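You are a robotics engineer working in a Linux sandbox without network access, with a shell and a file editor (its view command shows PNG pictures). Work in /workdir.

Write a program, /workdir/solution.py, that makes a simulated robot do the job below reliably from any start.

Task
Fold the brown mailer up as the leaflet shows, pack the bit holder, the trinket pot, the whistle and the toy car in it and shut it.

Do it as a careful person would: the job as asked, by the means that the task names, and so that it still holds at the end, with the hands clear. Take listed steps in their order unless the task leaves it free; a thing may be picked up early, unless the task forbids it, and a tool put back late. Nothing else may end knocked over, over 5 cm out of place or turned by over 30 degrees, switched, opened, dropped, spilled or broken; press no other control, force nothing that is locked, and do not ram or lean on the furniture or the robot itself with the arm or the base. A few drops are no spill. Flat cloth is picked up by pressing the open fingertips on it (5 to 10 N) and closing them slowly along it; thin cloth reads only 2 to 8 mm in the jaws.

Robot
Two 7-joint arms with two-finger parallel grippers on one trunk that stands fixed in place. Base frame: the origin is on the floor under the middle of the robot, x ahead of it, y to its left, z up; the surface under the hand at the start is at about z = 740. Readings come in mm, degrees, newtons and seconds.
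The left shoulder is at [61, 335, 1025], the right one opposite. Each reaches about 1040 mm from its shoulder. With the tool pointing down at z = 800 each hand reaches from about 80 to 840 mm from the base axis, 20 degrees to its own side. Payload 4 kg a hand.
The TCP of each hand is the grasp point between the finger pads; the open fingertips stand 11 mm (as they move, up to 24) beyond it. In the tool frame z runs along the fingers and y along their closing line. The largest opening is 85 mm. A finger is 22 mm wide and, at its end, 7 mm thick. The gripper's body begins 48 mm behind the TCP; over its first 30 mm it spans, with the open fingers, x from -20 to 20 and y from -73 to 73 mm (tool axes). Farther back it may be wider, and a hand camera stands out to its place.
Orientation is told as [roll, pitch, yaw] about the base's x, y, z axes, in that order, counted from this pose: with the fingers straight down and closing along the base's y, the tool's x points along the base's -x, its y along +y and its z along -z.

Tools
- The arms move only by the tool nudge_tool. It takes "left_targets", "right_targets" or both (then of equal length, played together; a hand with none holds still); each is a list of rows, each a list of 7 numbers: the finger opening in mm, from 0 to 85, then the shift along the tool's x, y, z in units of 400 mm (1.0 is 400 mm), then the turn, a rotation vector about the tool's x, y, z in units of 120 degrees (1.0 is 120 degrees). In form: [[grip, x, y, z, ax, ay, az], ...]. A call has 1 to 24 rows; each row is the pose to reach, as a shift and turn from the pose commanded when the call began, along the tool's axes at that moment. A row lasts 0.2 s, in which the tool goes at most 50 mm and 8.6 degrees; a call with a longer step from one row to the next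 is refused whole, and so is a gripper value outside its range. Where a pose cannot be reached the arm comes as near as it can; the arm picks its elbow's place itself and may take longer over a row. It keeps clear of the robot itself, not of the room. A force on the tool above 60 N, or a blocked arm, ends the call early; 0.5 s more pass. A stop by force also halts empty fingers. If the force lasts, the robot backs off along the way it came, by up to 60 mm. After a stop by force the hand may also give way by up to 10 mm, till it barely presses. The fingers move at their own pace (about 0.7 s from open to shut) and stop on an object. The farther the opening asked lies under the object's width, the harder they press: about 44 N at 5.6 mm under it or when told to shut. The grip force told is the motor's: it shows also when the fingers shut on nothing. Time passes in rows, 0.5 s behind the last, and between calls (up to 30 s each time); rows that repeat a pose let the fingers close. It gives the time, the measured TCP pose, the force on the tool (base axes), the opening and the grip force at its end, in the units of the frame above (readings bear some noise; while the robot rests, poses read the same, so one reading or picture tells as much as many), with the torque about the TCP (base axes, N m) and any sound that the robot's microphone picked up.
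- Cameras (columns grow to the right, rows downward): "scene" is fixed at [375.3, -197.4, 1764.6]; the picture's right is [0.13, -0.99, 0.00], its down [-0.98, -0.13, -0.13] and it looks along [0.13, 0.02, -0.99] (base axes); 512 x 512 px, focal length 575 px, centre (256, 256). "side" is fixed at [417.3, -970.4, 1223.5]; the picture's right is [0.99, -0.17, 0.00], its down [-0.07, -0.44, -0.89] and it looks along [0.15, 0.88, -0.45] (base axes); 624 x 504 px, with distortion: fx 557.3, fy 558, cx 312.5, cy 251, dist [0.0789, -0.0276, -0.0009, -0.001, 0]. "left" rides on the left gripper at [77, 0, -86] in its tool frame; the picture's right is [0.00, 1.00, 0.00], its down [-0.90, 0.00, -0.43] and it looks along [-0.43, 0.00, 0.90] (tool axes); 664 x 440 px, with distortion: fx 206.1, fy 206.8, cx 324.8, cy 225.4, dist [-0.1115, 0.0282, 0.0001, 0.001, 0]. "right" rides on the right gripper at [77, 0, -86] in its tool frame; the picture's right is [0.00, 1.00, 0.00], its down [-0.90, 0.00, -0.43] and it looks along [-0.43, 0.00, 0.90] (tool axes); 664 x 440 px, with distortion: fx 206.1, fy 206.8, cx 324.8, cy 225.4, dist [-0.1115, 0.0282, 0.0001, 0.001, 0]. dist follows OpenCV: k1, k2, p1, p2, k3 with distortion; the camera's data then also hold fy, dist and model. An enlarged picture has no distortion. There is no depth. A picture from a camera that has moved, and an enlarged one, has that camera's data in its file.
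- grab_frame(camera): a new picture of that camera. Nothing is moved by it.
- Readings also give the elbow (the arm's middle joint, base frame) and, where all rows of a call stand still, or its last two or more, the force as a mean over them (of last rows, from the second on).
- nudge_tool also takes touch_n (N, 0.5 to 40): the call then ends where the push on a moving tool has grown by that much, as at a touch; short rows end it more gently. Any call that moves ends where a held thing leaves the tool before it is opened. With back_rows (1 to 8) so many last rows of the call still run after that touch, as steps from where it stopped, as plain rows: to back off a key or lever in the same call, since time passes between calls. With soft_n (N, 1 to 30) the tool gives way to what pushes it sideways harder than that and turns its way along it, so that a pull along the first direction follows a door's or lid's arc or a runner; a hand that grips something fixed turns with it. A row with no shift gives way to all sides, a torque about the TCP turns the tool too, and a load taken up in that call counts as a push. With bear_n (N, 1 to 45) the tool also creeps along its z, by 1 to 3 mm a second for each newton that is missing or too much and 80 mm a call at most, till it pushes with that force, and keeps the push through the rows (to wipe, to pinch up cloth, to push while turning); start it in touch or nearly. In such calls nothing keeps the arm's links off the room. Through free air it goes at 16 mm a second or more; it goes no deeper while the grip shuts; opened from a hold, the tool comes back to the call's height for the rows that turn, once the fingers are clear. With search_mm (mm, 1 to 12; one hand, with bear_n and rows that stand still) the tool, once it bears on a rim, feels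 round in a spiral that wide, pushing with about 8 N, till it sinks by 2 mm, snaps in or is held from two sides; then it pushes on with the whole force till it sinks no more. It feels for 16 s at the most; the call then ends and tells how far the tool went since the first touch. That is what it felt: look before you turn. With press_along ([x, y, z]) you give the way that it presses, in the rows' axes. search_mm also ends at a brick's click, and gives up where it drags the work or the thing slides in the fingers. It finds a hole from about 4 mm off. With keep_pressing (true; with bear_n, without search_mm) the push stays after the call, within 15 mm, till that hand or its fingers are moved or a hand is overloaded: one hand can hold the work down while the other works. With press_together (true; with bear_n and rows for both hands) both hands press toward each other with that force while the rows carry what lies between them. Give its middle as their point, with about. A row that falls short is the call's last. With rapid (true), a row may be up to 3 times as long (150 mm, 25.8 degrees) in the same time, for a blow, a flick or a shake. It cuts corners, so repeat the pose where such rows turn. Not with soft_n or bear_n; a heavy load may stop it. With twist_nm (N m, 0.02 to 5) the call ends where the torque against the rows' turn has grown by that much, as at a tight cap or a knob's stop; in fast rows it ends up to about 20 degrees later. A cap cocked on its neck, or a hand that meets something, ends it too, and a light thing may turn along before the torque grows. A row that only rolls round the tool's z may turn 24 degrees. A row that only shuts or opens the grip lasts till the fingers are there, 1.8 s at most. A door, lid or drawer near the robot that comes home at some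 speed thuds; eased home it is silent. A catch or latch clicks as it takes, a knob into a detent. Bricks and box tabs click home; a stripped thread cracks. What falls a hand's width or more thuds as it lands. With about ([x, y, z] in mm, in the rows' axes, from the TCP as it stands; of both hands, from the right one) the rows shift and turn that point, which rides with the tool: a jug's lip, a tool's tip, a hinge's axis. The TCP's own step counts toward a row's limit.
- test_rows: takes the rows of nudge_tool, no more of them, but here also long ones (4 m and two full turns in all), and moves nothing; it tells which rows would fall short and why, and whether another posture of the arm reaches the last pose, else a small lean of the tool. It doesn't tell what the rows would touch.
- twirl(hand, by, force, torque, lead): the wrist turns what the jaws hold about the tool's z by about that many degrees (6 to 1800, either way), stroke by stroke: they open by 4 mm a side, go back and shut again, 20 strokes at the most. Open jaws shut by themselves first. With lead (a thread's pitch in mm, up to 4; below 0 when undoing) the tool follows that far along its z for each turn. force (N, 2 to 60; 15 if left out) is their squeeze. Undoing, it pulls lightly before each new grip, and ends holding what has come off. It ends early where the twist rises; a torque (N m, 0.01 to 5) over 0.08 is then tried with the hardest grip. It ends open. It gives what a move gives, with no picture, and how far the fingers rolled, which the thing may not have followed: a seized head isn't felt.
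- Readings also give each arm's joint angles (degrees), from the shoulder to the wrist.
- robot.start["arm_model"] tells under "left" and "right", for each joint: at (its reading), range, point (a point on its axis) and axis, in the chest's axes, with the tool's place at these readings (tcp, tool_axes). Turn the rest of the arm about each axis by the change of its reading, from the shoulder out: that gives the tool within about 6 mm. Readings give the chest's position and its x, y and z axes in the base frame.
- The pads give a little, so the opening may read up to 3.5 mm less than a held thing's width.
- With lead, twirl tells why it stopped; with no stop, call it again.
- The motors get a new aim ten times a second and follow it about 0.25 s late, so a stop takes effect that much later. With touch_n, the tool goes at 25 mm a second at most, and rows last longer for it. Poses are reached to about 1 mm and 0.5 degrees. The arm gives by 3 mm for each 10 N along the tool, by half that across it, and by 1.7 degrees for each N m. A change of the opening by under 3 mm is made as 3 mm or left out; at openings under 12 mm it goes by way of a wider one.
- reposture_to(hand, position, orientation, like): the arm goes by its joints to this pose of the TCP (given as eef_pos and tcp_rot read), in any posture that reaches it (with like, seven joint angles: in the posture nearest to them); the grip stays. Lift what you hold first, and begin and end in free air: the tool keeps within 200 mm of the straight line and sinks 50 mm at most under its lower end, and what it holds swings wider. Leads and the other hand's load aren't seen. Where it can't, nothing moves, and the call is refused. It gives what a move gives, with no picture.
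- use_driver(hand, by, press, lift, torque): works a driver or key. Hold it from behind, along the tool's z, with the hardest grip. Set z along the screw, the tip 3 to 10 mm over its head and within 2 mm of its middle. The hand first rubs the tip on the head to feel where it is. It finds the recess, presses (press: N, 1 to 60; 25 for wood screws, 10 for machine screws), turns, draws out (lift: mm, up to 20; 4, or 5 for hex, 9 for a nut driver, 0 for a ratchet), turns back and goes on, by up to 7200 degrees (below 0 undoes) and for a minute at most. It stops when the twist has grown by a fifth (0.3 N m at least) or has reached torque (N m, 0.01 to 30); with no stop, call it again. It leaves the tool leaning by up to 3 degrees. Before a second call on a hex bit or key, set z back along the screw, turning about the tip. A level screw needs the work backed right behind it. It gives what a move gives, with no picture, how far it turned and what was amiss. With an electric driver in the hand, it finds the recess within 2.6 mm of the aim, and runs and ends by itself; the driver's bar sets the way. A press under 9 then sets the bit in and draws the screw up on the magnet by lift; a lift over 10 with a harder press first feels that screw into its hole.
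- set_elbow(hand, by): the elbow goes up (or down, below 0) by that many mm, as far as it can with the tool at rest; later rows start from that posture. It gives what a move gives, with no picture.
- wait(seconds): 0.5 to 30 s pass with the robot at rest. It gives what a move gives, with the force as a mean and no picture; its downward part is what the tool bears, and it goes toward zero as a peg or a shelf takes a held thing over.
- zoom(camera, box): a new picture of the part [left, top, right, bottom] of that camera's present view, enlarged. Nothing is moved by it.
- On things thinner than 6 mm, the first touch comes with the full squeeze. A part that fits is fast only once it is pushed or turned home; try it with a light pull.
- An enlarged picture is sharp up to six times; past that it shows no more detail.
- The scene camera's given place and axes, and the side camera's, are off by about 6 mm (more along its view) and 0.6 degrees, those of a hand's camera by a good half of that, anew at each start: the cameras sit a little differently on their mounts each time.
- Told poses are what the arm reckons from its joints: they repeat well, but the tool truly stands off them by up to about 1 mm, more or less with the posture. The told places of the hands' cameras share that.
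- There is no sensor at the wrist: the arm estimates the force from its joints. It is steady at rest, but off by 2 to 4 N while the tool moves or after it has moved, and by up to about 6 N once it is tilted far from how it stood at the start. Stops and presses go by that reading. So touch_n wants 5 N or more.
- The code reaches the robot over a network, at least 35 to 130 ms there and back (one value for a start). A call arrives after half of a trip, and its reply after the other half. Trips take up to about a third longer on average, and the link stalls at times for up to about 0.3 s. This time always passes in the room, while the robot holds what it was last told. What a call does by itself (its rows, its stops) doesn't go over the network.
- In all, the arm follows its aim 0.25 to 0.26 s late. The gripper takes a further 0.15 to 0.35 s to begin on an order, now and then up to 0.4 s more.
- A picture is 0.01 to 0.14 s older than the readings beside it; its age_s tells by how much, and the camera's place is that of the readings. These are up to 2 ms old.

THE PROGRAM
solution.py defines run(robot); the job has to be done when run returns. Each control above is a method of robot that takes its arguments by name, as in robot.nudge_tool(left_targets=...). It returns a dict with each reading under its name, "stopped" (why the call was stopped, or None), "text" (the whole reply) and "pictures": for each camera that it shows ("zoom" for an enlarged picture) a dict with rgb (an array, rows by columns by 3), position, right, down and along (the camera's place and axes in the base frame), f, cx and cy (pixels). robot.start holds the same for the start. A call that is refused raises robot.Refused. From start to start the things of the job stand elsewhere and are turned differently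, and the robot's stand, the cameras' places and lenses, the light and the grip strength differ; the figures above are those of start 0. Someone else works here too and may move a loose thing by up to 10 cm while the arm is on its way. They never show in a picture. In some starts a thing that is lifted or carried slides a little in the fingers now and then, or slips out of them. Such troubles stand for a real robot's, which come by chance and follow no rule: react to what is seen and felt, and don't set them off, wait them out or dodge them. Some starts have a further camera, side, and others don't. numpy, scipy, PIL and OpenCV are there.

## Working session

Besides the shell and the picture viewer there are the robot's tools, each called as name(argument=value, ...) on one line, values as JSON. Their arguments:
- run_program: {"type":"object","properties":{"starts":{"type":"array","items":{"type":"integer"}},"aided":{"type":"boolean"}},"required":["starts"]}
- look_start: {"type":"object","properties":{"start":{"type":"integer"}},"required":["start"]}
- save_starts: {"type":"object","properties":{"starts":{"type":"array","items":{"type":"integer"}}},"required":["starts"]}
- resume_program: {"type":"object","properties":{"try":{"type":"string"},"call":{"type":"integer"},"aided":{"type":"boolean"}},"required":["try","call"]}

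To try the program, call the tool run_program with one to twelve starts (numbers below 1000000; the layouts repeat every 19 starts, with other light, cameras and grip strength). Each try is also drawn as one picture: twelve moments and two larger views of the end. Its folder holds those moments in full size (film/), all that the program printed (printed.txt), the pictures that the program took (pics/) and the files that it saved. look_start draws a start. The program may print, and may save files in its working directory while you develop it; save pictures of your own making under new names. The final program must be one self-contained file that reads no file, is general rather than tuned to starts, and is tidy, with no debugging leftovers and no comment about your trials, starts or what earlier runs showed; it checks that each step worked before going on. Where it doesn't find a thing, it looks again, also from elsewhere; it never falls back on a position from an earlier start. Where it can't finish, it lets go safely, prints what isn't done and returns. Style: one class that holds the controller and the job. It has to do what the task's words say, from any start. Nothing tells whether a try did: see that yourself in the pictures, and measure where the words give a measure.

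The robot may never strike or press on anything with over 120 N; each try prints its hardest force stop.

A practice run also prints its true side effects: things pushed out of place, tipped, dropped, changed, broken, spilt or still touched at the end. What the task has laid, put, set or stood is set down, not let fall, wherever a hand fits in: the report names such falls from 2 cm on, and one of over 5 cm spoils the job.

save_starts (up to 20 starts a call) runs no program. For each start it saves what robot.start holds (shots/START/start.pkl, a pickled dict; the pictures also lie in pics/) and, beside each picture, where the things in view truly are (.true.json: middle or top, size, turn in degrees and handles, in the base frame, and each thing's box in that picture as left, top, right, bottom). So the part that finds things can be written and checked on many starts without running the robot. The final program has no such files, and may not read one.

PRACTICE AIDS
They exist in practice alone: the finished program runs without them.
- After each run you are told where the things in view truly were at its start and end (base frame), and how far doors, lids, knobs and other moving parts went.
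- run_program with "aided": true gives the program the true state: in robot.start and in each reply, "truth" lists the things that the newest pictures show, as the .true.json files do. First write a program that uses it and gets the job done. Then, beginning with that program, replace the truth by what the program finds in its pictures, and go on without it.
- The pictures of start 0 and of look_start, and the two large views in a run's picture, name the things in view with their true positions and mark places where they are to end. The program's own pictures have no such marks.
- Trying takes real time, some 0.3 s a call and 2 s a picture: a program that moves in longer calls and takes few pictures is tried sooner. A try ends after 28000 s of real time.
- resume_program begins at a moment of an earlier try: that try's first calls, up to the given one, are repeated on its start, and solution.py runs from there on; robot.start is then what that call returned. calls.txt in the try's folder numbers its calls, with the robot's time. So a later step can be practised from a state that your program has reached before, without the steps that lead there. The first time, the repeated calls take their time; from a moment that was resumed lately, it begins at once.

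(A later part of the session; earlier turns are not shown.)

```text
truly, at the end (base frame, mm): brown mailer middle [540.0, -22.0, 741.0], turned -91.0 degrees; bit holder middle [540.0, 29.0, 752.0], turned -91.0 degrees; brown mailer inside top [544.0, -22.0, 743.0], turned -91.0 degrees; trinket pot middle [573.0, -23.0, 752.0], turned 149.0 degrees; whistle middle [514.0, -16.0, 751.0], turned -159.0 degrees; toy car middle [539.0, -72.0, 753.0], turned -91.0 degrees; brown mailer right wall top middle [538.0, -117.0, 800.0], turned to 82.4 degrees (shut 90.0, open 0.0); brown mailer left wall top middle [542.0, 73.0, 800.0], turned to 82.9 degrees (shut 90.0, open 0.0); brown mailer right outer wall middle [538.0, -120.0, 771.0], turned to 89.6 degrees (shut 90.0, open 0.0); brown mailer left outer wall middle [542.0, 77.0, 771.0], turned to 89.6 degrees (shut 90.0, open 0.0); brown mailer right lid wing middle [538.0, -109.0, 776.0], turned to 89.0 degrees (shut 90.0, open 0.0); brown mailer right inner wall middle [538.0, -113.0, 772.0], turned to 96.9 degrees (shut 90.0, open 0.0); brown mailer right front ear middle [503.0, -116.0, 770.0], turned to 89.5 degrees (shut 90.0, open 0.0); brown mailer left lid wing middle [542.0, 65.0, 776.0], turned to 91.9 degrees (shut 90.0, open 0.0); brown mailer left inner wall middle [542.0, 70.0, 772.0], turned to 96.3 degrees (shut 90.0, open 0.0); brown mailer left front ear middle [508.0, 74.0, 770.0], turned to 89.5 degrees (shut 90.0, open 0.0)
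truly, parts that move: brown mailer back wall turns from 90 (shut) to 0 (open) degrees: -0 at the start, -0 to 138.4 on the way, 91.1 at the end; brown mailer right back ear turns from 90 (shut) to 0 (open) degrees: 0 at the start, -7.6 to 129.4 on the way, 89.5 at the end; brown mailer right outer wall turns from 90 (shut) to 0 (open) degrees: 0 at the start, 0 to 96.4 on the way, 89.6 at the end; brown mailer front wall turns from 90 (shut) to 0 (open) degrees: 0 at the start, 0 to 131.9 on the way, 89.3 at the end; brown mailer lid turns from 90 (shut) to 0 (open) degrees: 0 at the start, -67.9 to 91.1 on the way, 91.1 at the end; brown mailer right wall top turns from 90 (shut) to 0 (open) degrees: 0 at the start, -0.1 to 98 on the way, 82.4 at the end; brown mailer left back ear turns from 90 (shut) to 0 (open) degrees: 0 at the start, -7.6 to 129.7 on the way, 89.6 at the end; brown mailer left outer wall turns from 90 (shut) to 0 (open) degrees: 0 at the start, 0 to 98.7 on the way, 89.6 at the end
The mailer is folded, packed and shut.

start 133012: the program ran to its end; ended at 911 s after 539 calls; force stops 0; side effects: none; picture: runs/102_start133012/film.png
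truly, at the start (base frame, mm): brown mailer middle [413.0, -160.0, 741.0], turned -68.0 degrees; bit holder middle [385.0, 165.0, 753.0], turned -90.0 degrees; brown mailer inside top [416.0, -159.0, 743.0], turned -68.0 degrees; trinket pot middle [483.0, 144.0, 753.0], turned -83.0 degrees; whistle middle [434.0, 184.0, 752.0], turned -98.0 degrees; toy car middle [544.0, 166.0, 754.0], turned -87.0 degrees; order tray middle [459.0, 166.0, 746.0], turned -93.0 degrees; brown mailer left lid wing middle [538.0, 9.0, 741.0], turned to 0.0 degrees (shut 90.0, open 0.0); brown mailer left back ear middle [448.0, -13.0, 741.0], turned to 0.0 degrees (shut 90.0, open 0.0); brown mailer front wall middle [329.0, -195.0, 741.0], turned to 0.0 degrees (shut 90.0, open 0.0); brown mailer back wall middle [496.0, -125.0, 741.0], turned to -0.0 degrees (shut 90.0, open 0.0); brown mailer right outer wall middle [461.0, -278.0, 741.0], turned to 0.0 degrees (shut 90.0, open 0.0); brown mailer left inner wall middle [339.0, 17.0, 741.0], turned to 0.0 degrees (shut 90.0, open 0.0); brown mailer right front ear middle [377.0, -307.0, 741.0], turned to -0.0 degrees (shut 90.0, open 0.0); brown mailer right back ear middle [542.0, -239.0, 741.0], turned to 0.0 degrees (shut 90.0, open 0.0); brown mailer right wall top middle [474.0, -308.0, 741.0], turned to 0.0 degrees (shut 90.0, open 0.0)
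truly, at the end (base frame, mm): brown mailer middle [494.0, -112.0, 741.0], turned -94.0 degrees; bit holder middle [496.0, -63.0, 752.0], turned -93.0 degrees; brown mailer inside top [498.0, -112.0, 743.0], turned -94.0 degrees; trinket pot middle [525.0, -115.0, 752.0], turned 145.0 degrees; whistle middle [468.0, -107.0, 751.0], turned -174.0 degrees; toy car middle [490.0, -163.0, 753.0], turned -93.0 degrees; brown mailer left wall top middle [500.0, -17.0, 800.0], turned to 82.6 degrees (shut 90.0, open 0.0); brown mailer right wall top middle [488.0, -207.0, 800.0], turned to 83.6 degrees (shut 90.0, open 0.0); brown mailer left outer wall middle [500.0, -13.0, 771.0], turned to 89.6 degrees (shut 90.0, open 0.0); brown mailer right outer wall middle [488.0, -210.0, 771.0], turned to 89.6 degrees (shut 90.0, open 0.0); brown mailer left lid wing middle [499.0, -25.0, 776.0], turned to 90.1 degrees (shut 90.0, open 0.0); brown mailer right lid wing middle [488.0, -198.0, 776.0], turned to 90.6 degrees (shut 90.0, open 0.0); brown mailer left front ear middle [465.0, -15.0, 770.0], turned to 89.5 degrees (shut 90.0, open 0.0); brown mailer left inner wall middle [499.0, -20.0, 772.0], turned to 96.6 degrees (shut 90.0, open 0.0); brown mailer right inner wall middle [488.0, -203.0, 772.0], turned to 95.6 degrees (shut 90.0, open 0.0); brown mailer right front ear middle [453.0, -205.0, 770.0], turned to 89.5 degrees (shut 90.0, open 0.0)
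truly, parts that move: brown mailer left lid wing turns from 90 (shut) to 0 (open) degrees: 0 at the start, 0 to 156.4 on the way, 90.1 at the end; brown mailer left back ear turns from 90 (shut) to 0 (open) degrees: 0 at the start, -12.9 to 127.9 on the way, 89.6 at the end; brown mailer front wall turns from 90 (shut) to 0 (open) degrees: 0 at the start, 0 to 133.6 on the way, 89.2 at the end; brown mailer back wall turns from 90 (shut) to 0 (open) degrees: -0 at the start, -0 to 140.9 on the way, 91.2 at the end; brown mailer right outer wall turns from 90 (shut) to 0 (open) degrees: 0 at the start, 0 to 96.2 on the way, 89.6 at the end; brown mailer left inner wall turns from 90 (shut) to 0 (open) degrees: 0 at the start, 0 to 101.5 on the way, 96.6 at the end; brown mailer right front ear turns from 90 (shut) to 0 (open) degrees: -0 at the start, -0 to 131 on the way, 89.5 at the end; brown mailer right back ear turns from 90 (shut) to 0 (open) degrees: 0 at the start, -12.9 to 131.5 on the way, 89.5 at the end
The mailer is folded, packed and shut.

start 133013: the program ran to its end; ended at 830 s after 500 calls; force stops 0; side effects: none; picture: runs/102_start133013/film.png
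truly, at the start (base frame, mm): brown mailer middle [362.0, -111.0, 741.0], turned -111.0 degrees; bit holder middle [377.0, 234.0, 753.0], turned -87.0 degrees; brown mailer inside top [366.0, -112.0, 743.0], turned -111.0 degrees; trinket pot middle [476.0, 218.0, 753.0], turned -80.0 degrees; whistle middle [425.0, 255.0, 752.0], turned -95.0 degrees; toy car middle [536.0, 243.0, 754.0], turned -84.0 degrees; brown mailer lid middle [530.0, -174.0, 741.0], turned to -0.0 degrees (shut 90.0, open 0.0); brown mailer back wall middle [447.0, -143.0, 741.0], turned to -0.0 degrees (shut 90.0, open 0.0); brown mailer left lid wing middle [570.0, -74.0, 741.0], turned to 0.0 degrees (shut 90.0, open 0.0); brown mailer tuck flap middle [610.0, -205.0, 741.0], turned to -0.0 degrees (shut 90.0, open 0.0); brown mailer left back ear middle [489.0, -28.0, 741.0], turned to 0.0 degrees (shut 90.0, open 0.0); brown mailer right lid wing middle [493.0, -276.0, 741.0], turned to 0.0 degrees (shut 90.0, open 0.0); brown mailer right back ear middle [402.0, -257.0, 741.0], turned to 0.0 degrees (shut 90.0, open 0.0); brown mailer left outer wall middle [407.0, 8.0, 741.0], turned to 0.0 degrees (shut 90.0, open 0.0); leaflet middle [811.0, -132.0, 873.0], turned -93.0 degrees; brown mailer left wall top middle [419.0, 39.0, 741.0], turned to 0.0 degrees (shut 90.0, open 0.0)
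truly, at the end (base frame, mm): brown mailer middle [485.0, -55.0, 741.0], turned -95.0 degrees; bit holder middle [488.0, -5.0, 752.0], turned -95.0 degrees; brown mailer inside top [489.0, -56.0, 743.0], turned -95.0 degrees; trinket pot middle [515.0, -58.0, 752.0], turned 141.0 degrees; whistle middle [459.0, -51.0, 751.0], turned 176.0 degrees; toy car middle [478.0, -108.0, 753.0], turned -96.0 degrees; brown mailer right wall top middle [476.0, -150.0, 800.0], turned to 83.7 degrees (shut 90.0, open 0.0); brown mailer left wall top middle [494.0, 39.0, 800.0], turned to 83.6 degrees (shut 90.0, open 0.0); brown mailer left outer wall middle [494.0, 43.0, 771.0], turned to 89.6 degrees (shut 90.0, open 0.0); brown mailer right outer wall middle [475.0, -153.0, 771.0], turned to 89.6 degrees (shut 90.0, open 0.0); brown mailer right lid wing middle [476.0, -142.0, 776.0], turned to 89.0 degrees (shut 90.0, open 0.0); brown mailer right front ear middle [441.0, -147.0, 770.0], turned to 89.5 degrees (shut 90.0, open 0.0); brown mailer left lid wing middle [493.0, 31.0, 776.0], turned to 91.7 degrees (shut 90.0, open 0.0); brown mailer left inner wall middle [493.0, 36.0, 772.0], turned to 95.6 degrees (shut 90.0, open 0.0); brown mailer right inner wall middle [476.0, -146.0, 772.0], turned to 95.6 degrees (shut 90.0, open 0.0); brown mailer left front ear middle [459.0, 43.0, 770.0], turned to 89.5 degrees (shut 90.0, open 0.0)
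truly, parts that move: brown mailer lid turns from 90 (shut) to 0 (open) degrees: -0 at the start, -67.6 to 91.1 on the way, 91.1 at the end; brown mailer back wall turns from 90 (shut) to 0 (open) degrees: -0 at the start, -0 to 139.8 on the way, 91.1 at the end; brown mailer left lid wing turns from 90 (shut) to 0 (open) degrees: 0 at the start, -0.1 to 159.3 on the way, 91.7 at the end; brown mailer tuck flap turns from 90 (shut) to 0 (open) degrees: -0 at the start, -0 to 111.1 on the way, 88.4 at the end; brown mailer left back ear turns from 90 (shut) to 0 (open) degrees: 0 at the start, -10.6 to 129.5 on the way, 89.6 at the end; brown mailer right lid wing turns from 90 (shut) to 0 (open) degrees: 0 at the start, -9.8 to 152.6 on the way, 89 at the end; brown mailer right back ear turns from 90 (shut) to 0 (open) degrees: 0 at the start, -10.6 to 129.2 on the way, 89.5 at the end; brown mailer left outer wall turns from 90 (shut) to 0 (open) degrees: 0 at the start, 0 to 98.7 on the way, 89.6 at the end
The mailer is folded, packed and shut.

start 133015: the program ran to its end; ended at 870 s after 524 calls; force stops 0; side effects: none; picture: runs/102_start133015/film.png
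truly, at the start (base frame, mm): brown mailer middle [423.0, -276.0, 741.0], turned -71.0 degrees; bit holder middle [432.0, 106.0, 753.0], turned -85.0 degrees; brown mailer inside top [427.0, -275.0, 743.0], turned -71.0 degrees; trinket pot middle [531.0, 94.0, 753.0], turned -78.0 degrees; whistle middle [479.0, 129.0, 752.0], turned -93.0 degrees; toy car middle [590.0, 120.0, 754.0], turned -82.0 degrees; brown mailer right back ear middle [548.0, -362.0, 741.0], turned to 0.0 degrees (shut 90.0, open 0.0); brown mailer right outer wall middle [465.0, -396.0, 741.0], turned to 0.0 degrees (shut 90.0, open 0.0); brown mailer right wall top middle [476.0, -427.0, 741.0], turned to 0.0 degrees (shut 90.0, open 0.0); brown mailer back wall middle [508.0, -246.0, 741.0], turned to -0.0 degrees (shut 90.0, open 0.0); order tray middle [505.0, 113.0, 746.0], turned -88.0 degrees; brown mailer right inner wall middle [486.0, -457.0, 741.0], turned to 0.0 degrees (shut 90.0, open 0.0); brown mailer right lid wing middle [629.0, -318.0, 741.0], turned to 0.0 degrees (shut 90.0, open 0.0); brown mailer right front ear middle [379.0, -421.0, 741.0], turned to -0.0 degrees (shut 90.0, open 0.0); brown mailer lid middle [592.0, -216.0, 741.0], turned to -0.0 degrees (shut 90.0, open 0.0); brown mailer front wall middle [338.0, -306.0, 741.0], turned to 0.0 degrees (shut 90.0, open 0.0)
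truly, at the end (base frame, mm): brown mailer middle [502.0, -136.0, 741.0], turned -91.0 degrees; bit holder middle [502.0, -86.0, 752.0], turned -92.0 degrees; brown mailer inside top [506.0, -136.0, 743.0], turned -91.0 degrees; trinket pot middle [533.0, -138.0, 752.0], turned 145.0 degrees; whistle middle [477.0, -135.0, 751.0], turned 180.0 degrees; toy car middle [499.0, -187.0, 753.0], turned -91.0 degrees; brown mailer left wall top middle [504.0, -41.0, 800.0], turned to 83.1 degrees (shut 90.0, open 0.0); brown mailer right wall top middle [500.0, -231.0, 800.0], turned to 83.6 degrees (shut 90.0, open 0.0); order tray middle [507.0, 113.0, 746.0], turned -88.0 degrees; brown mailer left outer wall middle [504.0, -37.0, 771.0], turned to 89.6 degrees (shut 90.0, open 0.0); brown mailer right outer wall middle [500.0, -234.0, 771.0], turned to 89.6 degrees (shut 90.0, open 0.0); brown mailer left lid wing middle [504.0, -48.0, 776.0], turned to 89.0 degrees (shut 90.0, open 0.0); brown mailer left inner wall middle [504.0, -44.0, 772.0], turned to 96.1 degrees (shut 90.0, open 0.0); brown mailer left front ear middle [470.0, -40.0, 770.0], turned to 89.5 degrees (shut 90.0, open 0.0); brown mailer right front ear middle [465.0, -230.0, 770.0], turned to 89.5 degrees (shut 90.0, open 0.0); brown mailer right lid wing middle [500.0, -223.0, 776.0], turned to 90.1 degrees (shut 90.0, open 0.0)
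truly, parts that move: brown mailer right back ear turns from 90 (shut) to 0 (open) degrees: 0 at the start, -7.9 to 129.9 on the way, 89.5 at the end; brown mailer right outer wall turns from 90 (shut) to 0 (open) degrees: 0 at the start, 0 to 96.5 on the way, 89.6 at the end; brown mailer right wall top turns from 90 (shut) to 0 (open) degrees: 0 at the start, 0 to 94.4 on the way, 83.6 at the end; brown mailer back wall turns from 90 (shut) to 0 (open) degrees: -0 at the start, -0 to 138.5 on the way, 91.3 at the end; brown mailer right inner wall turns from 90 (shut) to 0 (open) degrees: 0 at the start, 0 to 110 on the way, 95.7 at the end; brown mailer right lid wing turns from 90 (shut) to 0 (open) degrees: 0 at the start, -10.6 to 156.9 on the way, 90.1 at the end; brown mailer right front ear turns from 90 (shut) to 0 (open) degrees: -0 at the start, -0 to 131.4 on the way, 89.5 at the end; brown mailer lid turns from 90 (shut) to 0 (open) degrees: -0 at the start, -68.1 to 90.9 on the way, 90.9 at the end
The mailer is folded, packed and shut.

start 133017: the program ran to its end; ended at 867 s after 524 calls; force stops 0; side effects: none; picture: runs/102_start133017/film.png
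truly, at the start (base frame, mm): brown mailer middle [423.0, -237.0, 741.0], turned -86.0 degrees; bit holder middle [430.0, 91.0, 753.0], turned -105.0 degrees; brown mailer inside top [427.0, -237.0, 743.0], turned -86.0 degrees; trinket pot middle [520.0, 46.0, 753.0], turned -98.0 degrees; whistle middle [483.0, 97.0, 752.0], turned -113.0 degrees; toy car middle [585.0, 52.0, 754.0], turned -102.0 degrees; order tray middle [502.0, 73.0, 746.0], turned -108.0 degrees; brown mailer back wall middle [514.0, -230.0, 741.0], turned to -0.0 degrees (shut 90.0, open 0.0); brown mailer right back ear middle [521.0, -352.0, 741.0], turned to 0.0 degrees (shut 90.0, open 0.0); brown mailer right outer wall middle [433.0, -364.0, 741.0], turned to 0.0 degrees (shut 90.0, open 0.0); brown mailer left inner wall middle [409.0, -46.0, 741.0], turned to 0.0 degrees (shut 90.0, open 0.0); brown mailer lid middle [602.0, -224.0, 741.0], turned to -0.0 degrees (shut 90.0, open 0.0); brown mailer right wall top middle [435.0, -396.0, 741.0], turned to 0.0 degrees (shut 90.0, open 0.0); brown mailer front wall middle [333.0, -244.0, 741.0], turned to 0.0 degrees (shut 90.0, open 0.0); brown mailer right lid wing middle [612.0, -332.0, 741.0], turned to 0.0 degrees (shut 90.0, open 0.0); brown mailer left back ear middle [503.0, -109.0, 741.0], turned to 0.0 degrees (shut 90.0, open 0.0)
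truly, at the end (base frame, mm): brown mailer middle [463.0, -207.0, 741.0], turned -96.0 degrees; bit holder middle [465.0, -159.0, 752.0], turned -95.0 degrees; brown mailer inside top [467.0, -207.0, 743.0], turned -96.0 degrees; trinket pot middle [495.0, -210.0, 752.0], turned 143.0 degrees; whistle middle [437.0, -199.0, 751.0], turned -166.0 degrees; toy car middle [458.0, -258.0, 753.0], turned -95.0 degrees; brown mailer right wall top middle [454.0, -302.0, 800.0], turned to 84.8 degrees (shut 90.0, open 0.0); brown mailer left wall top middle [472.0, -112.0, 800.0], turned to 81.7 degrees (shut 90.0, open 0.0); brown mailer right outer wall middle [453.0, -305.0, 771.0], turned to 89.5 degrees (shut 90.0, open 0.0); brown mailer left outer wall middle [473.0, -109.0, 771.0], turned to 89.6 degrees (shut 90.0, open 0.0); brown mailer left lid wing middle [471.0, -120.0, 776.0], turned to 89.0 degrees (shut 90.0, open 0.0); brown mailer right front ear middle [419.0, -298.0, 770.0], turned to 89.5 degrees (shut 90.0, open 0.0); brown mailer right lid wing middle [454.0, -293.0, 776.0], turned to 91.4 degrees (shut 90.0, open 0.0); brown mailer right inner wall middle [454.0, -298.0, 772.0], turned to 94.5 degrees (shut 90.0, open 0.0); brown mailer left inner wall middle [472.0, -116.0, 772.0], turned to 97.5 degrees (shut 90.0, open 0.0); brown mailer left front ear middle [438.0, -109.0, 770.0], turned to 89.5 degrees (shut 90.0, open 0.0)
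truly, parts that move: brown mailer back wall turns from 90 (shut) to 0 (open) degrees: -0 at the start, -0 to 140.1 on the way, 91.2 at the end; brown mailer right back ear turns from 90 (shut) to 0 (open) degrees: 0 at the start, -11.1 to 133 on the way, 89.5 at the end; brown mailer right outer wall turns from 90 (shut) to 0 (open) degrees: 0 at the start, 0 to 97.4 on the way, 89.5 at the end; brown mailer left inner wall turns from 90 (shut) to 0 (open) degrees: 0 at the start, 0 to 109.6 on the way, 97.5 at the end; brown mailer lid turns from 90 (shut) to 0 (open) degrees: -0 at the start, -69.3 to 91 on the way, 91 at the end; brown mailer right wall top turns from 90 (shut) to 0 (open) degrees: 0 at the start, 0 to 98.1 on the way, 84.8 at the end; brown mailer front wall turns from 90 (shut) to 0 (open) degrees: 0 at the start, 0 to 132.7 on the way, 89.2 at the end; brown mailer right lid wing turns from 90 (shut) to 0 (open) degrees: 0 at the start, -11.4 to 156.7 on the way, 91.4 at the end
The mailer is folded, packed and shut.
```

```bash
cd /workdir; ls runs/102_start133003 runs/102_start133003/film; ls runs/102_start133003/pics | wc -l; cat runs/102_start133003/printed.txt; python - <<'E'
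from PIL import Image
im=Image.open('runs/102_start133003/film.png');print(im.size)
E
grep -n "" runs/102_start133003/calls.txt | sed -n 385,470p | cut -c1-160
```

```text
runs/102_start133003:
calls.txt
film
film.png
pics
printed.txt
solution.py

runs/102_start133003/film:
00_0s.png
01_47s.png
02_68s.png
03_102s.png
04_154s.png
05_218s.png
06_276s.png
07_389s.png
08_535s.png
09_699s.png
10_779s.png
11_871s.png
310
A move was cut short: the whistle is not in the jaws
The mailer is folded, packed and shut.
(1280, 1000)
385:385 682.7 s nudge_tool
386:386 682.8 s zoom
387:387 683.0 s zoom
388:388 687.1 s nudge_tool
389:389 687.2 s zoom
390:390 687.4 s zoom
391:391 689.7 s nudge_tool
392:392 689.8 s zoom
393:393 691.5 s nudge_tool
394:394 691.6 s zoom
395:395 692.5 s nudge_tool
396:396 693.9 s nudge_tool
397:397 696.6 s nudge_tool
398:398 697.4 s nudge_tool
399:399 699.0 s nudge_tool
400:400 699.1 s zoom
401:401 700.5 s nudge_tool
402:402 703.1 s nudge_tool
403:403 704.5 s nudge_tool
404:404 707.2 s nudge_tool
405:405 708.6 s nudge_tool
406:406 710.4 s nudge_tool
407:407 711.5 s nudge_tool
408:408 713.8 s nudge_tool
409:409 713.8 s zoom
410:410 714.0 s zoom
411:411 716.1 s nudge_tool
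412:412 716.2 s zoom
413:413 719.0 s nudge_tool
414:414 719.1 s zoom
415:415 720.0 s nudge_tool
416:416 721.4 s nudge_tool
417:417 724.1 s nudge_tool
418:418 725.6 s nudge_tool
419:419 727.7 s nudge_tool
420:420 727.7 s zoom
421:421 729.1 s nudge_tool
422:422 734.1 s nudge_tool
423:423 735.3 s nudge_tool
424:424 738.0 s nudge_tool
425:425 739.3 s nudge_tool
426:426 740.5 s nudge_tool
427:427 742.2 s nudge_tool
428:428 745.3 s nudge_tool
429:429 745.4 s zoom
430:430 745.6 s zoom
431:431 747.8 s nudge_tool
432:432 747.9 s zoom
433:433 749.3 s nudge_tool
434:434 749.3 s zoom
435:435 750.3 s nudge_tool
436:436 751.7 s nudge_tool
437:437 754.4 s nudge_tool
438:438 755.2 s nudge_tool
439:439 756.8 s nudge_tool
440:440 758.1 s nudge_tool
441:441 759.1 s nudge_tool
442:442 760.5 s nudge_tool
443:443 760.6 s zoom
444:444 760.7 s zoom
445:445 763.1 s nudge_tool
446:446 763.2 s zoom
447:447 765.6 s nudge_tool
448:448 765.6 s zoom
449:449 766.9 s nudge_tool
450:450 768.3 s nudge_tool
451:451 771.0 s nudge_tool
452:452 771.8 s nudge_tool
453:453 773.4 s nudge_tool
454:454 773.5 s zoom
455:455 775.5 s nudge_tool
456:456 779.1 s nudge_tool
457:457 780.6 s nudge_tool
458:458 783.3 s nudge_tool
459:459 784.7 s nudge_tool
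460:460 785.7 s nudge_tool
461:461 786.7 s nudge_tool
462:462 789.8 s nudge_tool
463:463 789.9 s zoom
464:464 790.0 s zoom
465:465 793.0 s nudge_tool
466:466 793.1 s zoom
467:467 794.8 s nudge_tool
468:468 794.9 s zoom
469:469 796.5 s nudge_tool
470:470 798.0 s nudge_tool
```

View /workdir/runs/102_start133003/film.png

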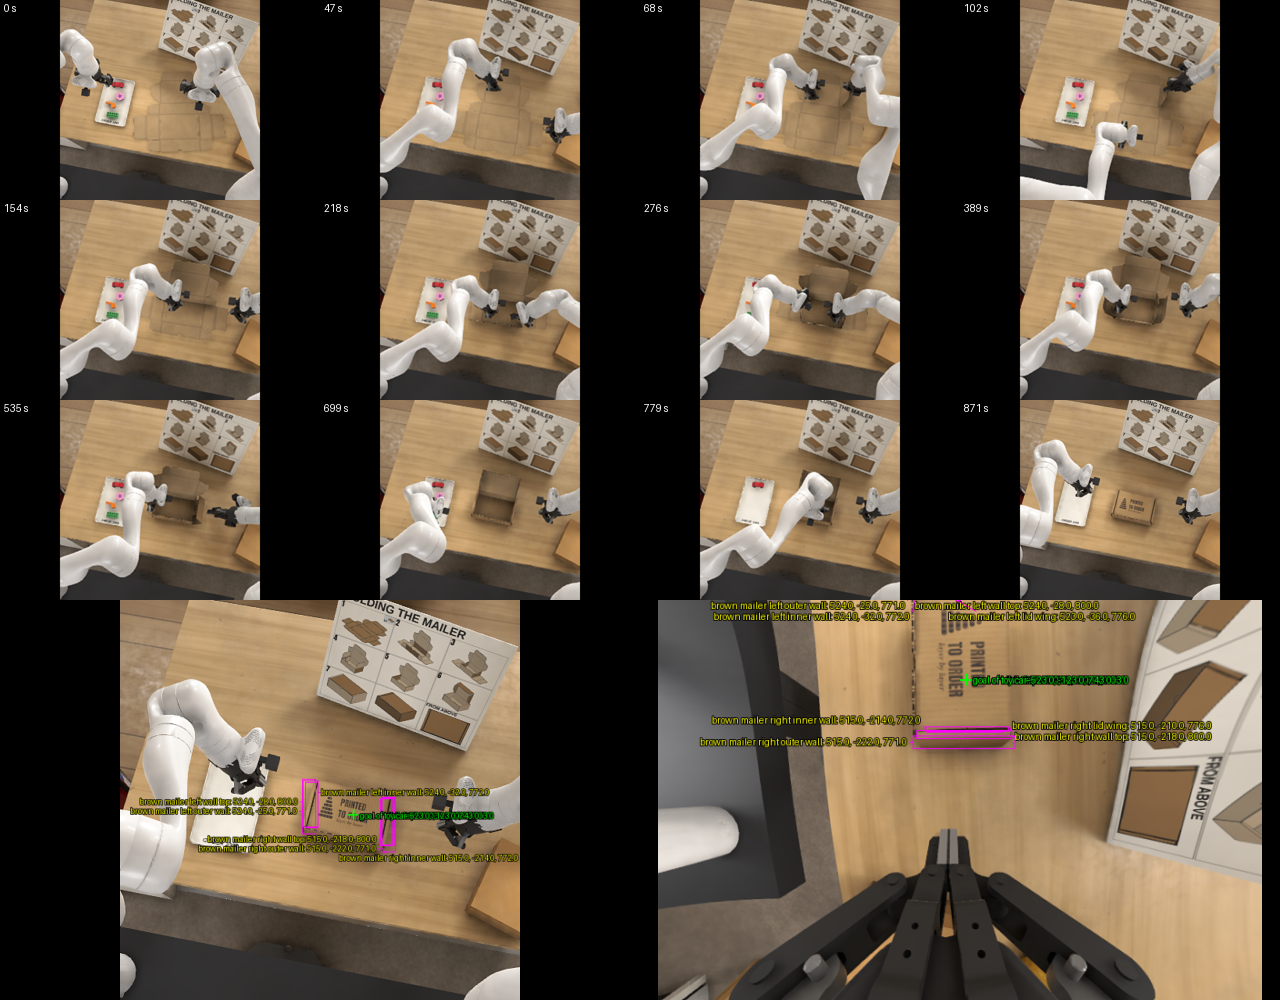

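```bash
cd /workdir; sed -n 1150,1323p solution.py
```

```text
        ends = apply(np.linalg.inv(mailer), [self.aim["left"][0], frame[:3, 3]])
        path = [gate, frame] if ends[:, 0].max() > -195 else [frame]
        self.approach("left", *[self.over(stop, CARRY, opening) for stop in path], step=30)

    def best_grip(self, name, things):
        """The frame of a grip across a thing in which the gripper keeps clear of the others and of the mailer."""
        points, spot = things[name]
        mailer = folded_marks(fold(self.angles, on_table(*self.place)))[0]
        others = np.vstack([np.empty((0, 2)), *(area for other, (area, _) in things.items() if other != name)])
        half = THINGS[name][1] / 2 + 8

        def cost(yaw):
            frame = on_table(*spot, SQUARE + yaw)
            x, y, z = apply(np.linalg.inv(frame), mailer).T
            fingers = (z > 8) & (abs(x) < 12 + 8 * (z > 40)) & (abs(y) < half + np.interp(z, [20, 90], [7, 45]))
            camera = (z > 85) & (abs(x - 55) < 60) & (abs(y) < 40)
            crowded = np.all(abs((others - spot) @ frame[:2, :2]) < (15, half + 10), axis=1)
            turned = 1 - self.aim["left"][1][:, 0] @ frame[:3, 0]
            return (np.ptp(points @ frame[:2, 1]) + min(4, 0.3 * np.sum(fingers | camera))
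                    + min(8, 0.15 * np.sum(crowded)) + 2 * turned)

        return on_table(*spot, SQUARE + min(np.arange(-70, 111, 2), key=cost))

    def aim_at(self, name):
        """Find a thing and stand over it with open jaws. Returns the grip's frame and the x of the thing's ends."""
        aside = rigid(np.eye(3), -24 * X)  # from there the fingers hide no part of the thing
        tray, opening = self.tray.mean(axis=0), THINGS[name][1] + 16
        beside = [apply(on_table(*self.place), (x, y, 0))[:2] for x, y in ((-130, -20), (-130, -120), (-200, 60))]
        for spot in (tray, *beside):
            self.approach("left", self.pose("left", (-75, 0, 150), 10, opening=opening, frame=on_table(*spot, SQUARE)))
            things = self.things_in(self.snap("left"), spot - (0, 50), 240)
            if name not in things:
                continue
            frame = self.best_grip(name, things)
            self.go_over(frame @ aside, opening)
            for _ in range(4):
                things = self.things_in(self.snap("left", frame[None, :3, 3], 110), frame[:2, 3], 130)
                if name not in things:
                    break
                frame, before = self.best_grip(name, things), frame
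                if np.linalg.norm(frame[:3, 3] - before[:3, 3]) < 4 and frame[:, 0] @ before[:, 0] > cos(10):
                    self.approach("left", self.over(frame, CARRY, opening))
                    along = (things[name][0] - frame[:2, 3]) @ frame[:2, 0]
                    return frame, (along.min(), along.max())
                self.approach("left", self.over(frame @ aside, CARRY, opening))
            self.rise("left", 60)
        raise RuntimeError(f"the {name} is nowhere to be seen")

    def lower(self, frame, opening):
        """Go down till the fingers or their load touch."""
        self.move("left", self.over(frame, 42, opening), step=15)
        self.move("left", self.over(frame, -4, opening), step=5, touch_n=8)

    def grip_round(self, name, frame):
        """Go down round a thing and shut the jaws on it; if a finger stood on the tray's rim, do it again narrower."""
        width = THINGS[name][1]
        opening = width + 16
        for last in (False, True):
            self.lower(frame, opening)
            floor = self.fingertip("left")[2]
            if floor > 14:  # a finger stands on something: spreading the jaws draws that aside
                self.move("left", *[self.over(frame, floor - 2, opening + more) for more in range(0, 29, 4)], dwell=2)
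                raise RuntimeError(f"the fingers do not get down round the {name}")
            self.move("left", self.over(frame, floor + 4, opening))
            self.move("left", self.over(frame, floor + 4, 0), dwell=4)
            if not 12 < self.opening("left") < width + 8:
                raise RuntimeError(f"the {name} is not in the jaws")
            if floor < 9 or last:
                return
            opening = self.opening("left") + 7
            self.move("left", self.present("left", opening), dwell=3)

    def sits_askew(self, name, frame, ends):
        """Whether a look between the fingers shows both ends of the thing shifted; a glint only makes it shorter."""
        view = {**self.snap("left", frame[None, :3, 3], 70), "screens": []}
        along, across = ((np.argwhere(self.colours_in(view, frame[:2, 3], 70)[name])[:, ::-1] - 70) @ frame[:2, :2]).T
        along = along[abs(across) < THINGS[name][1] / 2]
        shifts = np.subtract((along.min(), along.max()), ends) if len(along) else np.zeros(2)
        return shifts.min() > 9 or shifts.max() < -9

    def carry(self, name, wary):
        """Pick a thing up and set it down in its place in the mailer."""
        _, _, (x, y), yaw = THINGS[name]
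        frame, ends = self.aim_at(name)
        self.grip_round(name, frame)
        if wary and self.sits_askew(name, frame, ends):
            raise RuntimeError(f"the {name} has moved and is gripped too near its end")
        self.carrying = True
        self.move("left", self.over(frame, CARRY, 0), step=30)
        slot = on_table(*self.place) @ rigid(turn(Z, yaw), (x, y, 0)) @ rigid(np.eye(3), -np.mean(ends) * X)
        self.go_over(slot, 0)
        self.lower(slot, 0)
        self.carrying = False
        self.move("left", self.shifted(self.present("left", self.opening("left") + 9), Z), dwell=3)
        self.rise("left", CARRY - self.fingertip("left")[2])

    def packed(self):
        """Look into the mailer and name the things that lie in it."""
        self.retire("left", "right")
        sights = [sight for view in self.look() for sight in self.things_in(view, self.place[:2], 120).items()]
        axes = on_table(*self.place)[:2, :2]
        return {name for name, (points, _) in sights
                if np.all(abs((points.mean(axis=0) - self.place[:2]) @ axes) < (88, HALF_DEPTH))}

    def pack(self, attempt):
        """Pack whatever is not seen in the mailer; a thing that is missed or slips is looked for anew."""
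        packed = self.packed()
        for name in THINGS:
            for _ in range(2):
                if name in packed:
                    break
                try:
                    self.carry(name, wary=attempt < 2)
                except (RuntimeError, self.robot.Refused) as trouble:
                    print("A move was cut short:", trouble)
                    self.let_go()
                packed = self.packed()
        return packed == set(THINGS)

    # ---- The job

    def steps(self):
        """The steps in the leaflet's order. Each takes the number of the attempt and tells whether it has worked."""
        def slide(spot, *room):
            return "sliding the mailer into free room", lambda _: self.slide_to(spot(*room))

        yield "finding the blank, the tray and the leaflet", self.survey
        yield "laying the blank square", self.square_up
        yield "folding the back wall", self.fold_back_wall
        yield slide(self.spot, 262, 212, 555)
        yield "folding the front wall", self.fold_front_wall
        for hand in ("right", "left"):
            yield f"folding the {hand} ears", partial(self.fold_ears, hand)
        yield "raising the left outer wall", partial(self.raise_side, "left")
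        yield slide(self.spot, 215, 212, 555)
        yield "raising the right outer wall", partial(self.raise_side, "right")
        for hand in HANDS:
            yield f"locking the {hand} inner wall", partial(self.lock_side, hand)
        yield slide(self.packing_spot)
        for hand in HANDS:
            yield f"folding the {hand} wing", partial(self.fold_wing, hand)
        yield "folding the tuck flap", self.fold_tuck
        yield "packing the four things", self.pack
        yield "shutting the lid", self.shut

    def accomplish(self, what, step):
        """Do a step till its own check says that it has worked; after trouble, let go and find the mailer anew."""
        lost = False
        for attempt in range(4):
            try:
                if lost and step != self.survey:
                    self.retire(*HANDS)
                    self.look(loose=True)
                if step(attempt):
                    return True
                lost = False
            except (RuntimeError, self.robot.Refused) as trouble:
                print(f"Trouble in {what}: {trouble}")
                lost = True
                with suppress(RuntimeError, self.robot.Refused):
                    self.let_go()
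        return False

    def work(self):
        steps = list(self.steps())
        for number, (what, step) in enumerate(steps):
            if not self.accomplish(what, step):
                print("Not done:", "; ".join(what for what, _ in steps[number:] if "sliding" not in what))
                return
        print("The mailer is folded, packed and shut.")


def run(robot):
    MailerPacker(robot).work()
```

```bash
cd /workdir; ls runs/102_start133003/pics | grep png | tail -32 | tr '\n' ' '; python - <<'E'
from PIL import Image, ImageDraw
import glob
runs=sorted(glob.glob('runs/102_start*'))
W=Image.new('RGB',(5*300,2*300))
for i,r in enumerate(runs):
    f=sorted(glob.glob(r+'/film/*.png'))[-1]
    im=Image.open(f).convert('RGB');w,h=im.size
    im=im.crop((int(w*.15),int(h*.15),int(w*.9),int(h*.9))).resize((300,300),Image.LANCZOS)
    ImageDraw.Draw(im).text((3,3),r[-6:],fill='blue')
    W.paste(im,((i%5)*300,(i//5)*300))
W.save('pics/ends102.png')
E
cat dev/pick.py
```

```text
440_zoom.png 442_zoom.png 449_zoom.png 458_zoom.png 459_zoom.png 461_zoom.png 463_zoom.png 469_zoom.png 479_zoom.png 480_zoom.png 482_zoom.png 484_zoom.png 493_zoom.png 494_zoom.png 496_zoom.png 498_zoom.png 504_zoom.png 514_zoom.png 515_zoom.png 517_zoom.png 519_zoom.png 525_zoom.png 534_zoom.png 535_zoom.png 539_zoom.png 540_zoom.png 545_zoom.png 546_zoom.png 562_zoom.png 563_zoom.png 564_zoom.png 565_zoom.png import sys,glob,cv2,numpy as np
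run,cols,size=sys.argv[1],int(sys.argv[2]),int(sys.argv[3])
ims=[]
for n in sys.argv[4:]:
    f=glob.glob(f'/workdir/runs/{run}/pics/{n}_*.png')[0]
    im=cv2.imread(f); k=size/max(im.shape[:2]); im=cv2.resize(im,None,fx=k,fy=k,interpolation=cv2.INTER_AREA)
    c=np.zeros((size*2//3+2,size,3),np.uint8); h,w=min(im.shape[0],c.shape[0]),im.shape[1]; c[:h,:w]=im[:h]
    cv2.putText(c,n,(3,14),0,.5,(0,255,255),1); ims.append(c)
while len(ims)%cols: ims.append(np.zeros_like(ims[0]))
cv2.imwrite('/workdir/pics/m.png',np.vstack([np.hstack(ims[i:i+cols]) for i in range(0,len(ims),cols)]))
```

View /workdir/pics/ends102.png

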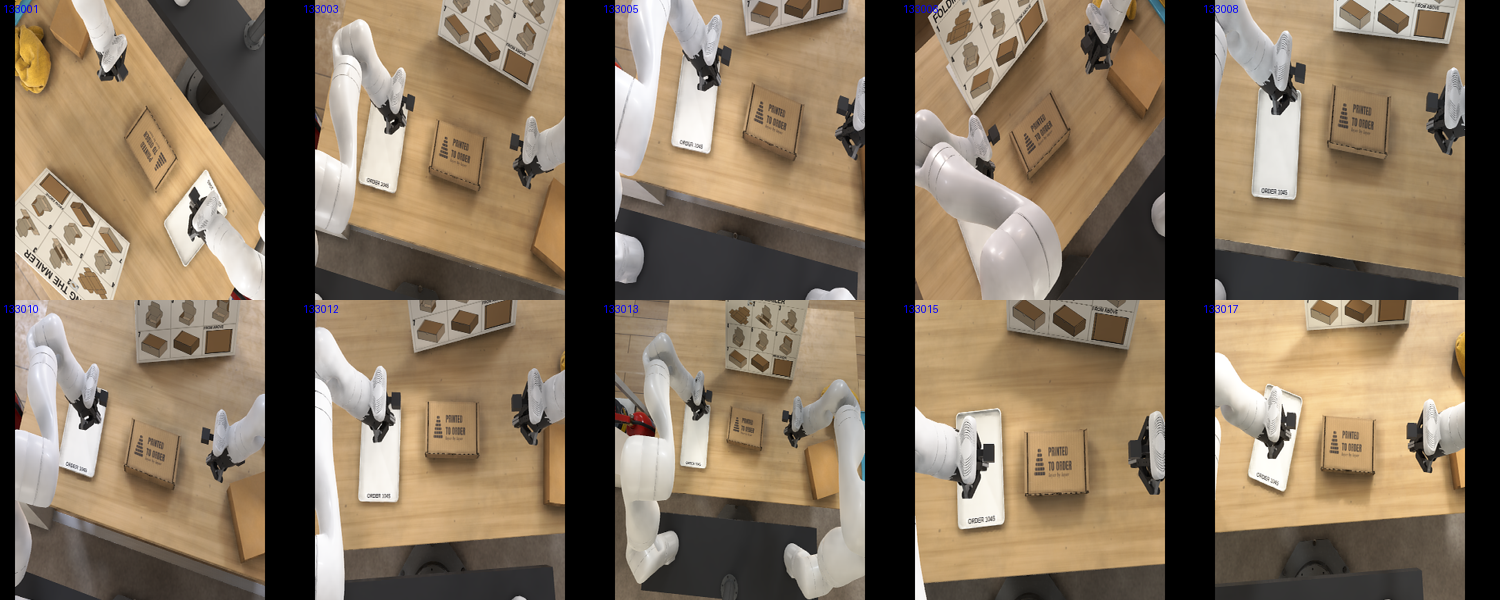

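```bash
cd /workdir; python dev/pick.py 102_start133003 3 440 482 484 493 496 498 504; grep -n -i -E "slip|slid" solution.py | head -20
```

```text
732:        """Turn and slide the flat blank with both hands till it lies square in the free room."""
782:    def slide_to(self, goal):
995:        tilt = self.clicks == 0  # where the pads slip first, the gripper's body is tilted down on to the ridge
1255:        """Pack whatever is not seen in the mailer; a thing that is missed or slips is looked for anew."""
1273:        def slide(spot, *room):
1274:            return "sliding the mailer into free room", lambda _: self.slide_to(spot(*room))
1279:        yield slide(self.spot, 262, 212, 555)
1284:        yield slide(self.spot, 215, 212, 555)
1288:        yield slide(self.packing_spot)
1317:                print("Not done:", "; ".join(what for what, _ in steps[number:] if "sliding" not in what))
```

View /workdir/pics/m.png

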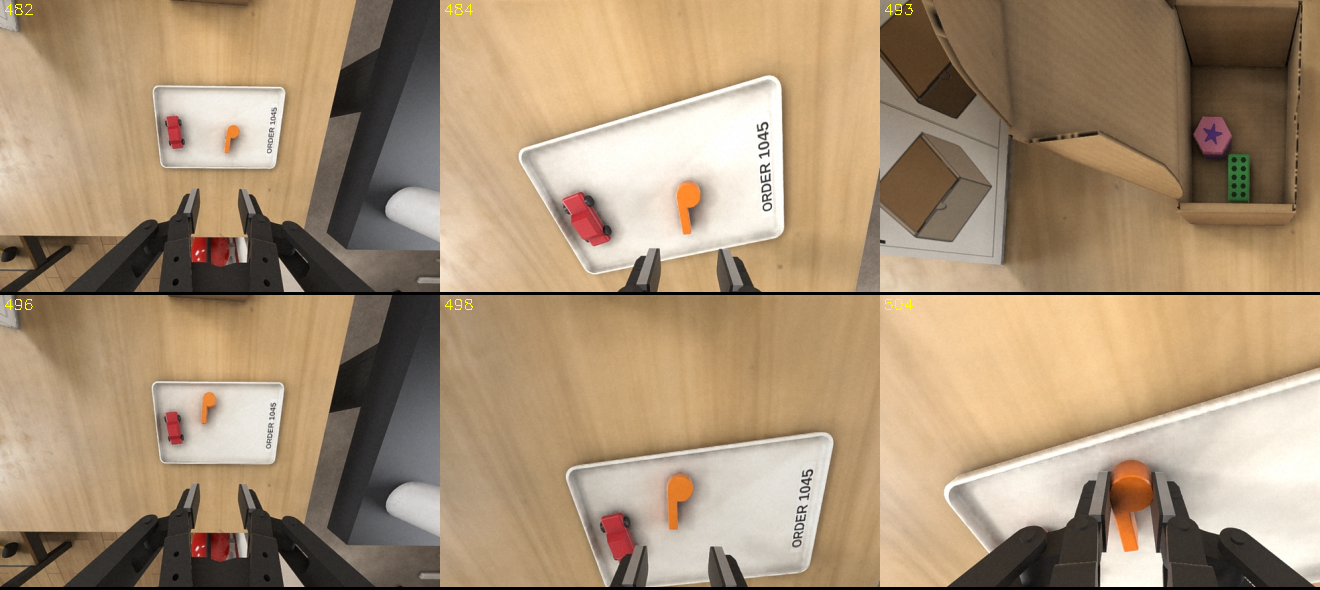

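```bash
cd /workdir; cmp solution.py runs/102_start133017/solution.py && echo same; grep -nE "^class |^def run|^import|^from" solution.py; grep -niE "truth|trial|start [0-9]|debug|TODO|imwrite|pickle|open\(" solution.py; grep -L "folded, packed and shut" runs/102_start*/printed.txt; cat runs/102_start*/printed.txt | sort | uniq -c
```

```text
same
6:from contextlib import contextmanager, suppress
7:from functools import partial
9:import cv2
10:import numpy as np
11:from scipy import ndimage, optimize
12:from scipy.spatial import KDTree
13:from scipy.spatial.transform import Rotation
292:class MailerPacker:
1322:def run(robot):
594:        trials = [{**angles, name: angle} for angle in np.arange(span[0], span[1] + 1, 3.0)]
595:        return max(trials, key=lambda trial: self.evidence(views, trial)[0] - 0.15 * abs(trial[name] - angles[name]))
      1 A move was cut short: the whistle is not in the jaws
     10 The mailer is folded, packed and shut.
```

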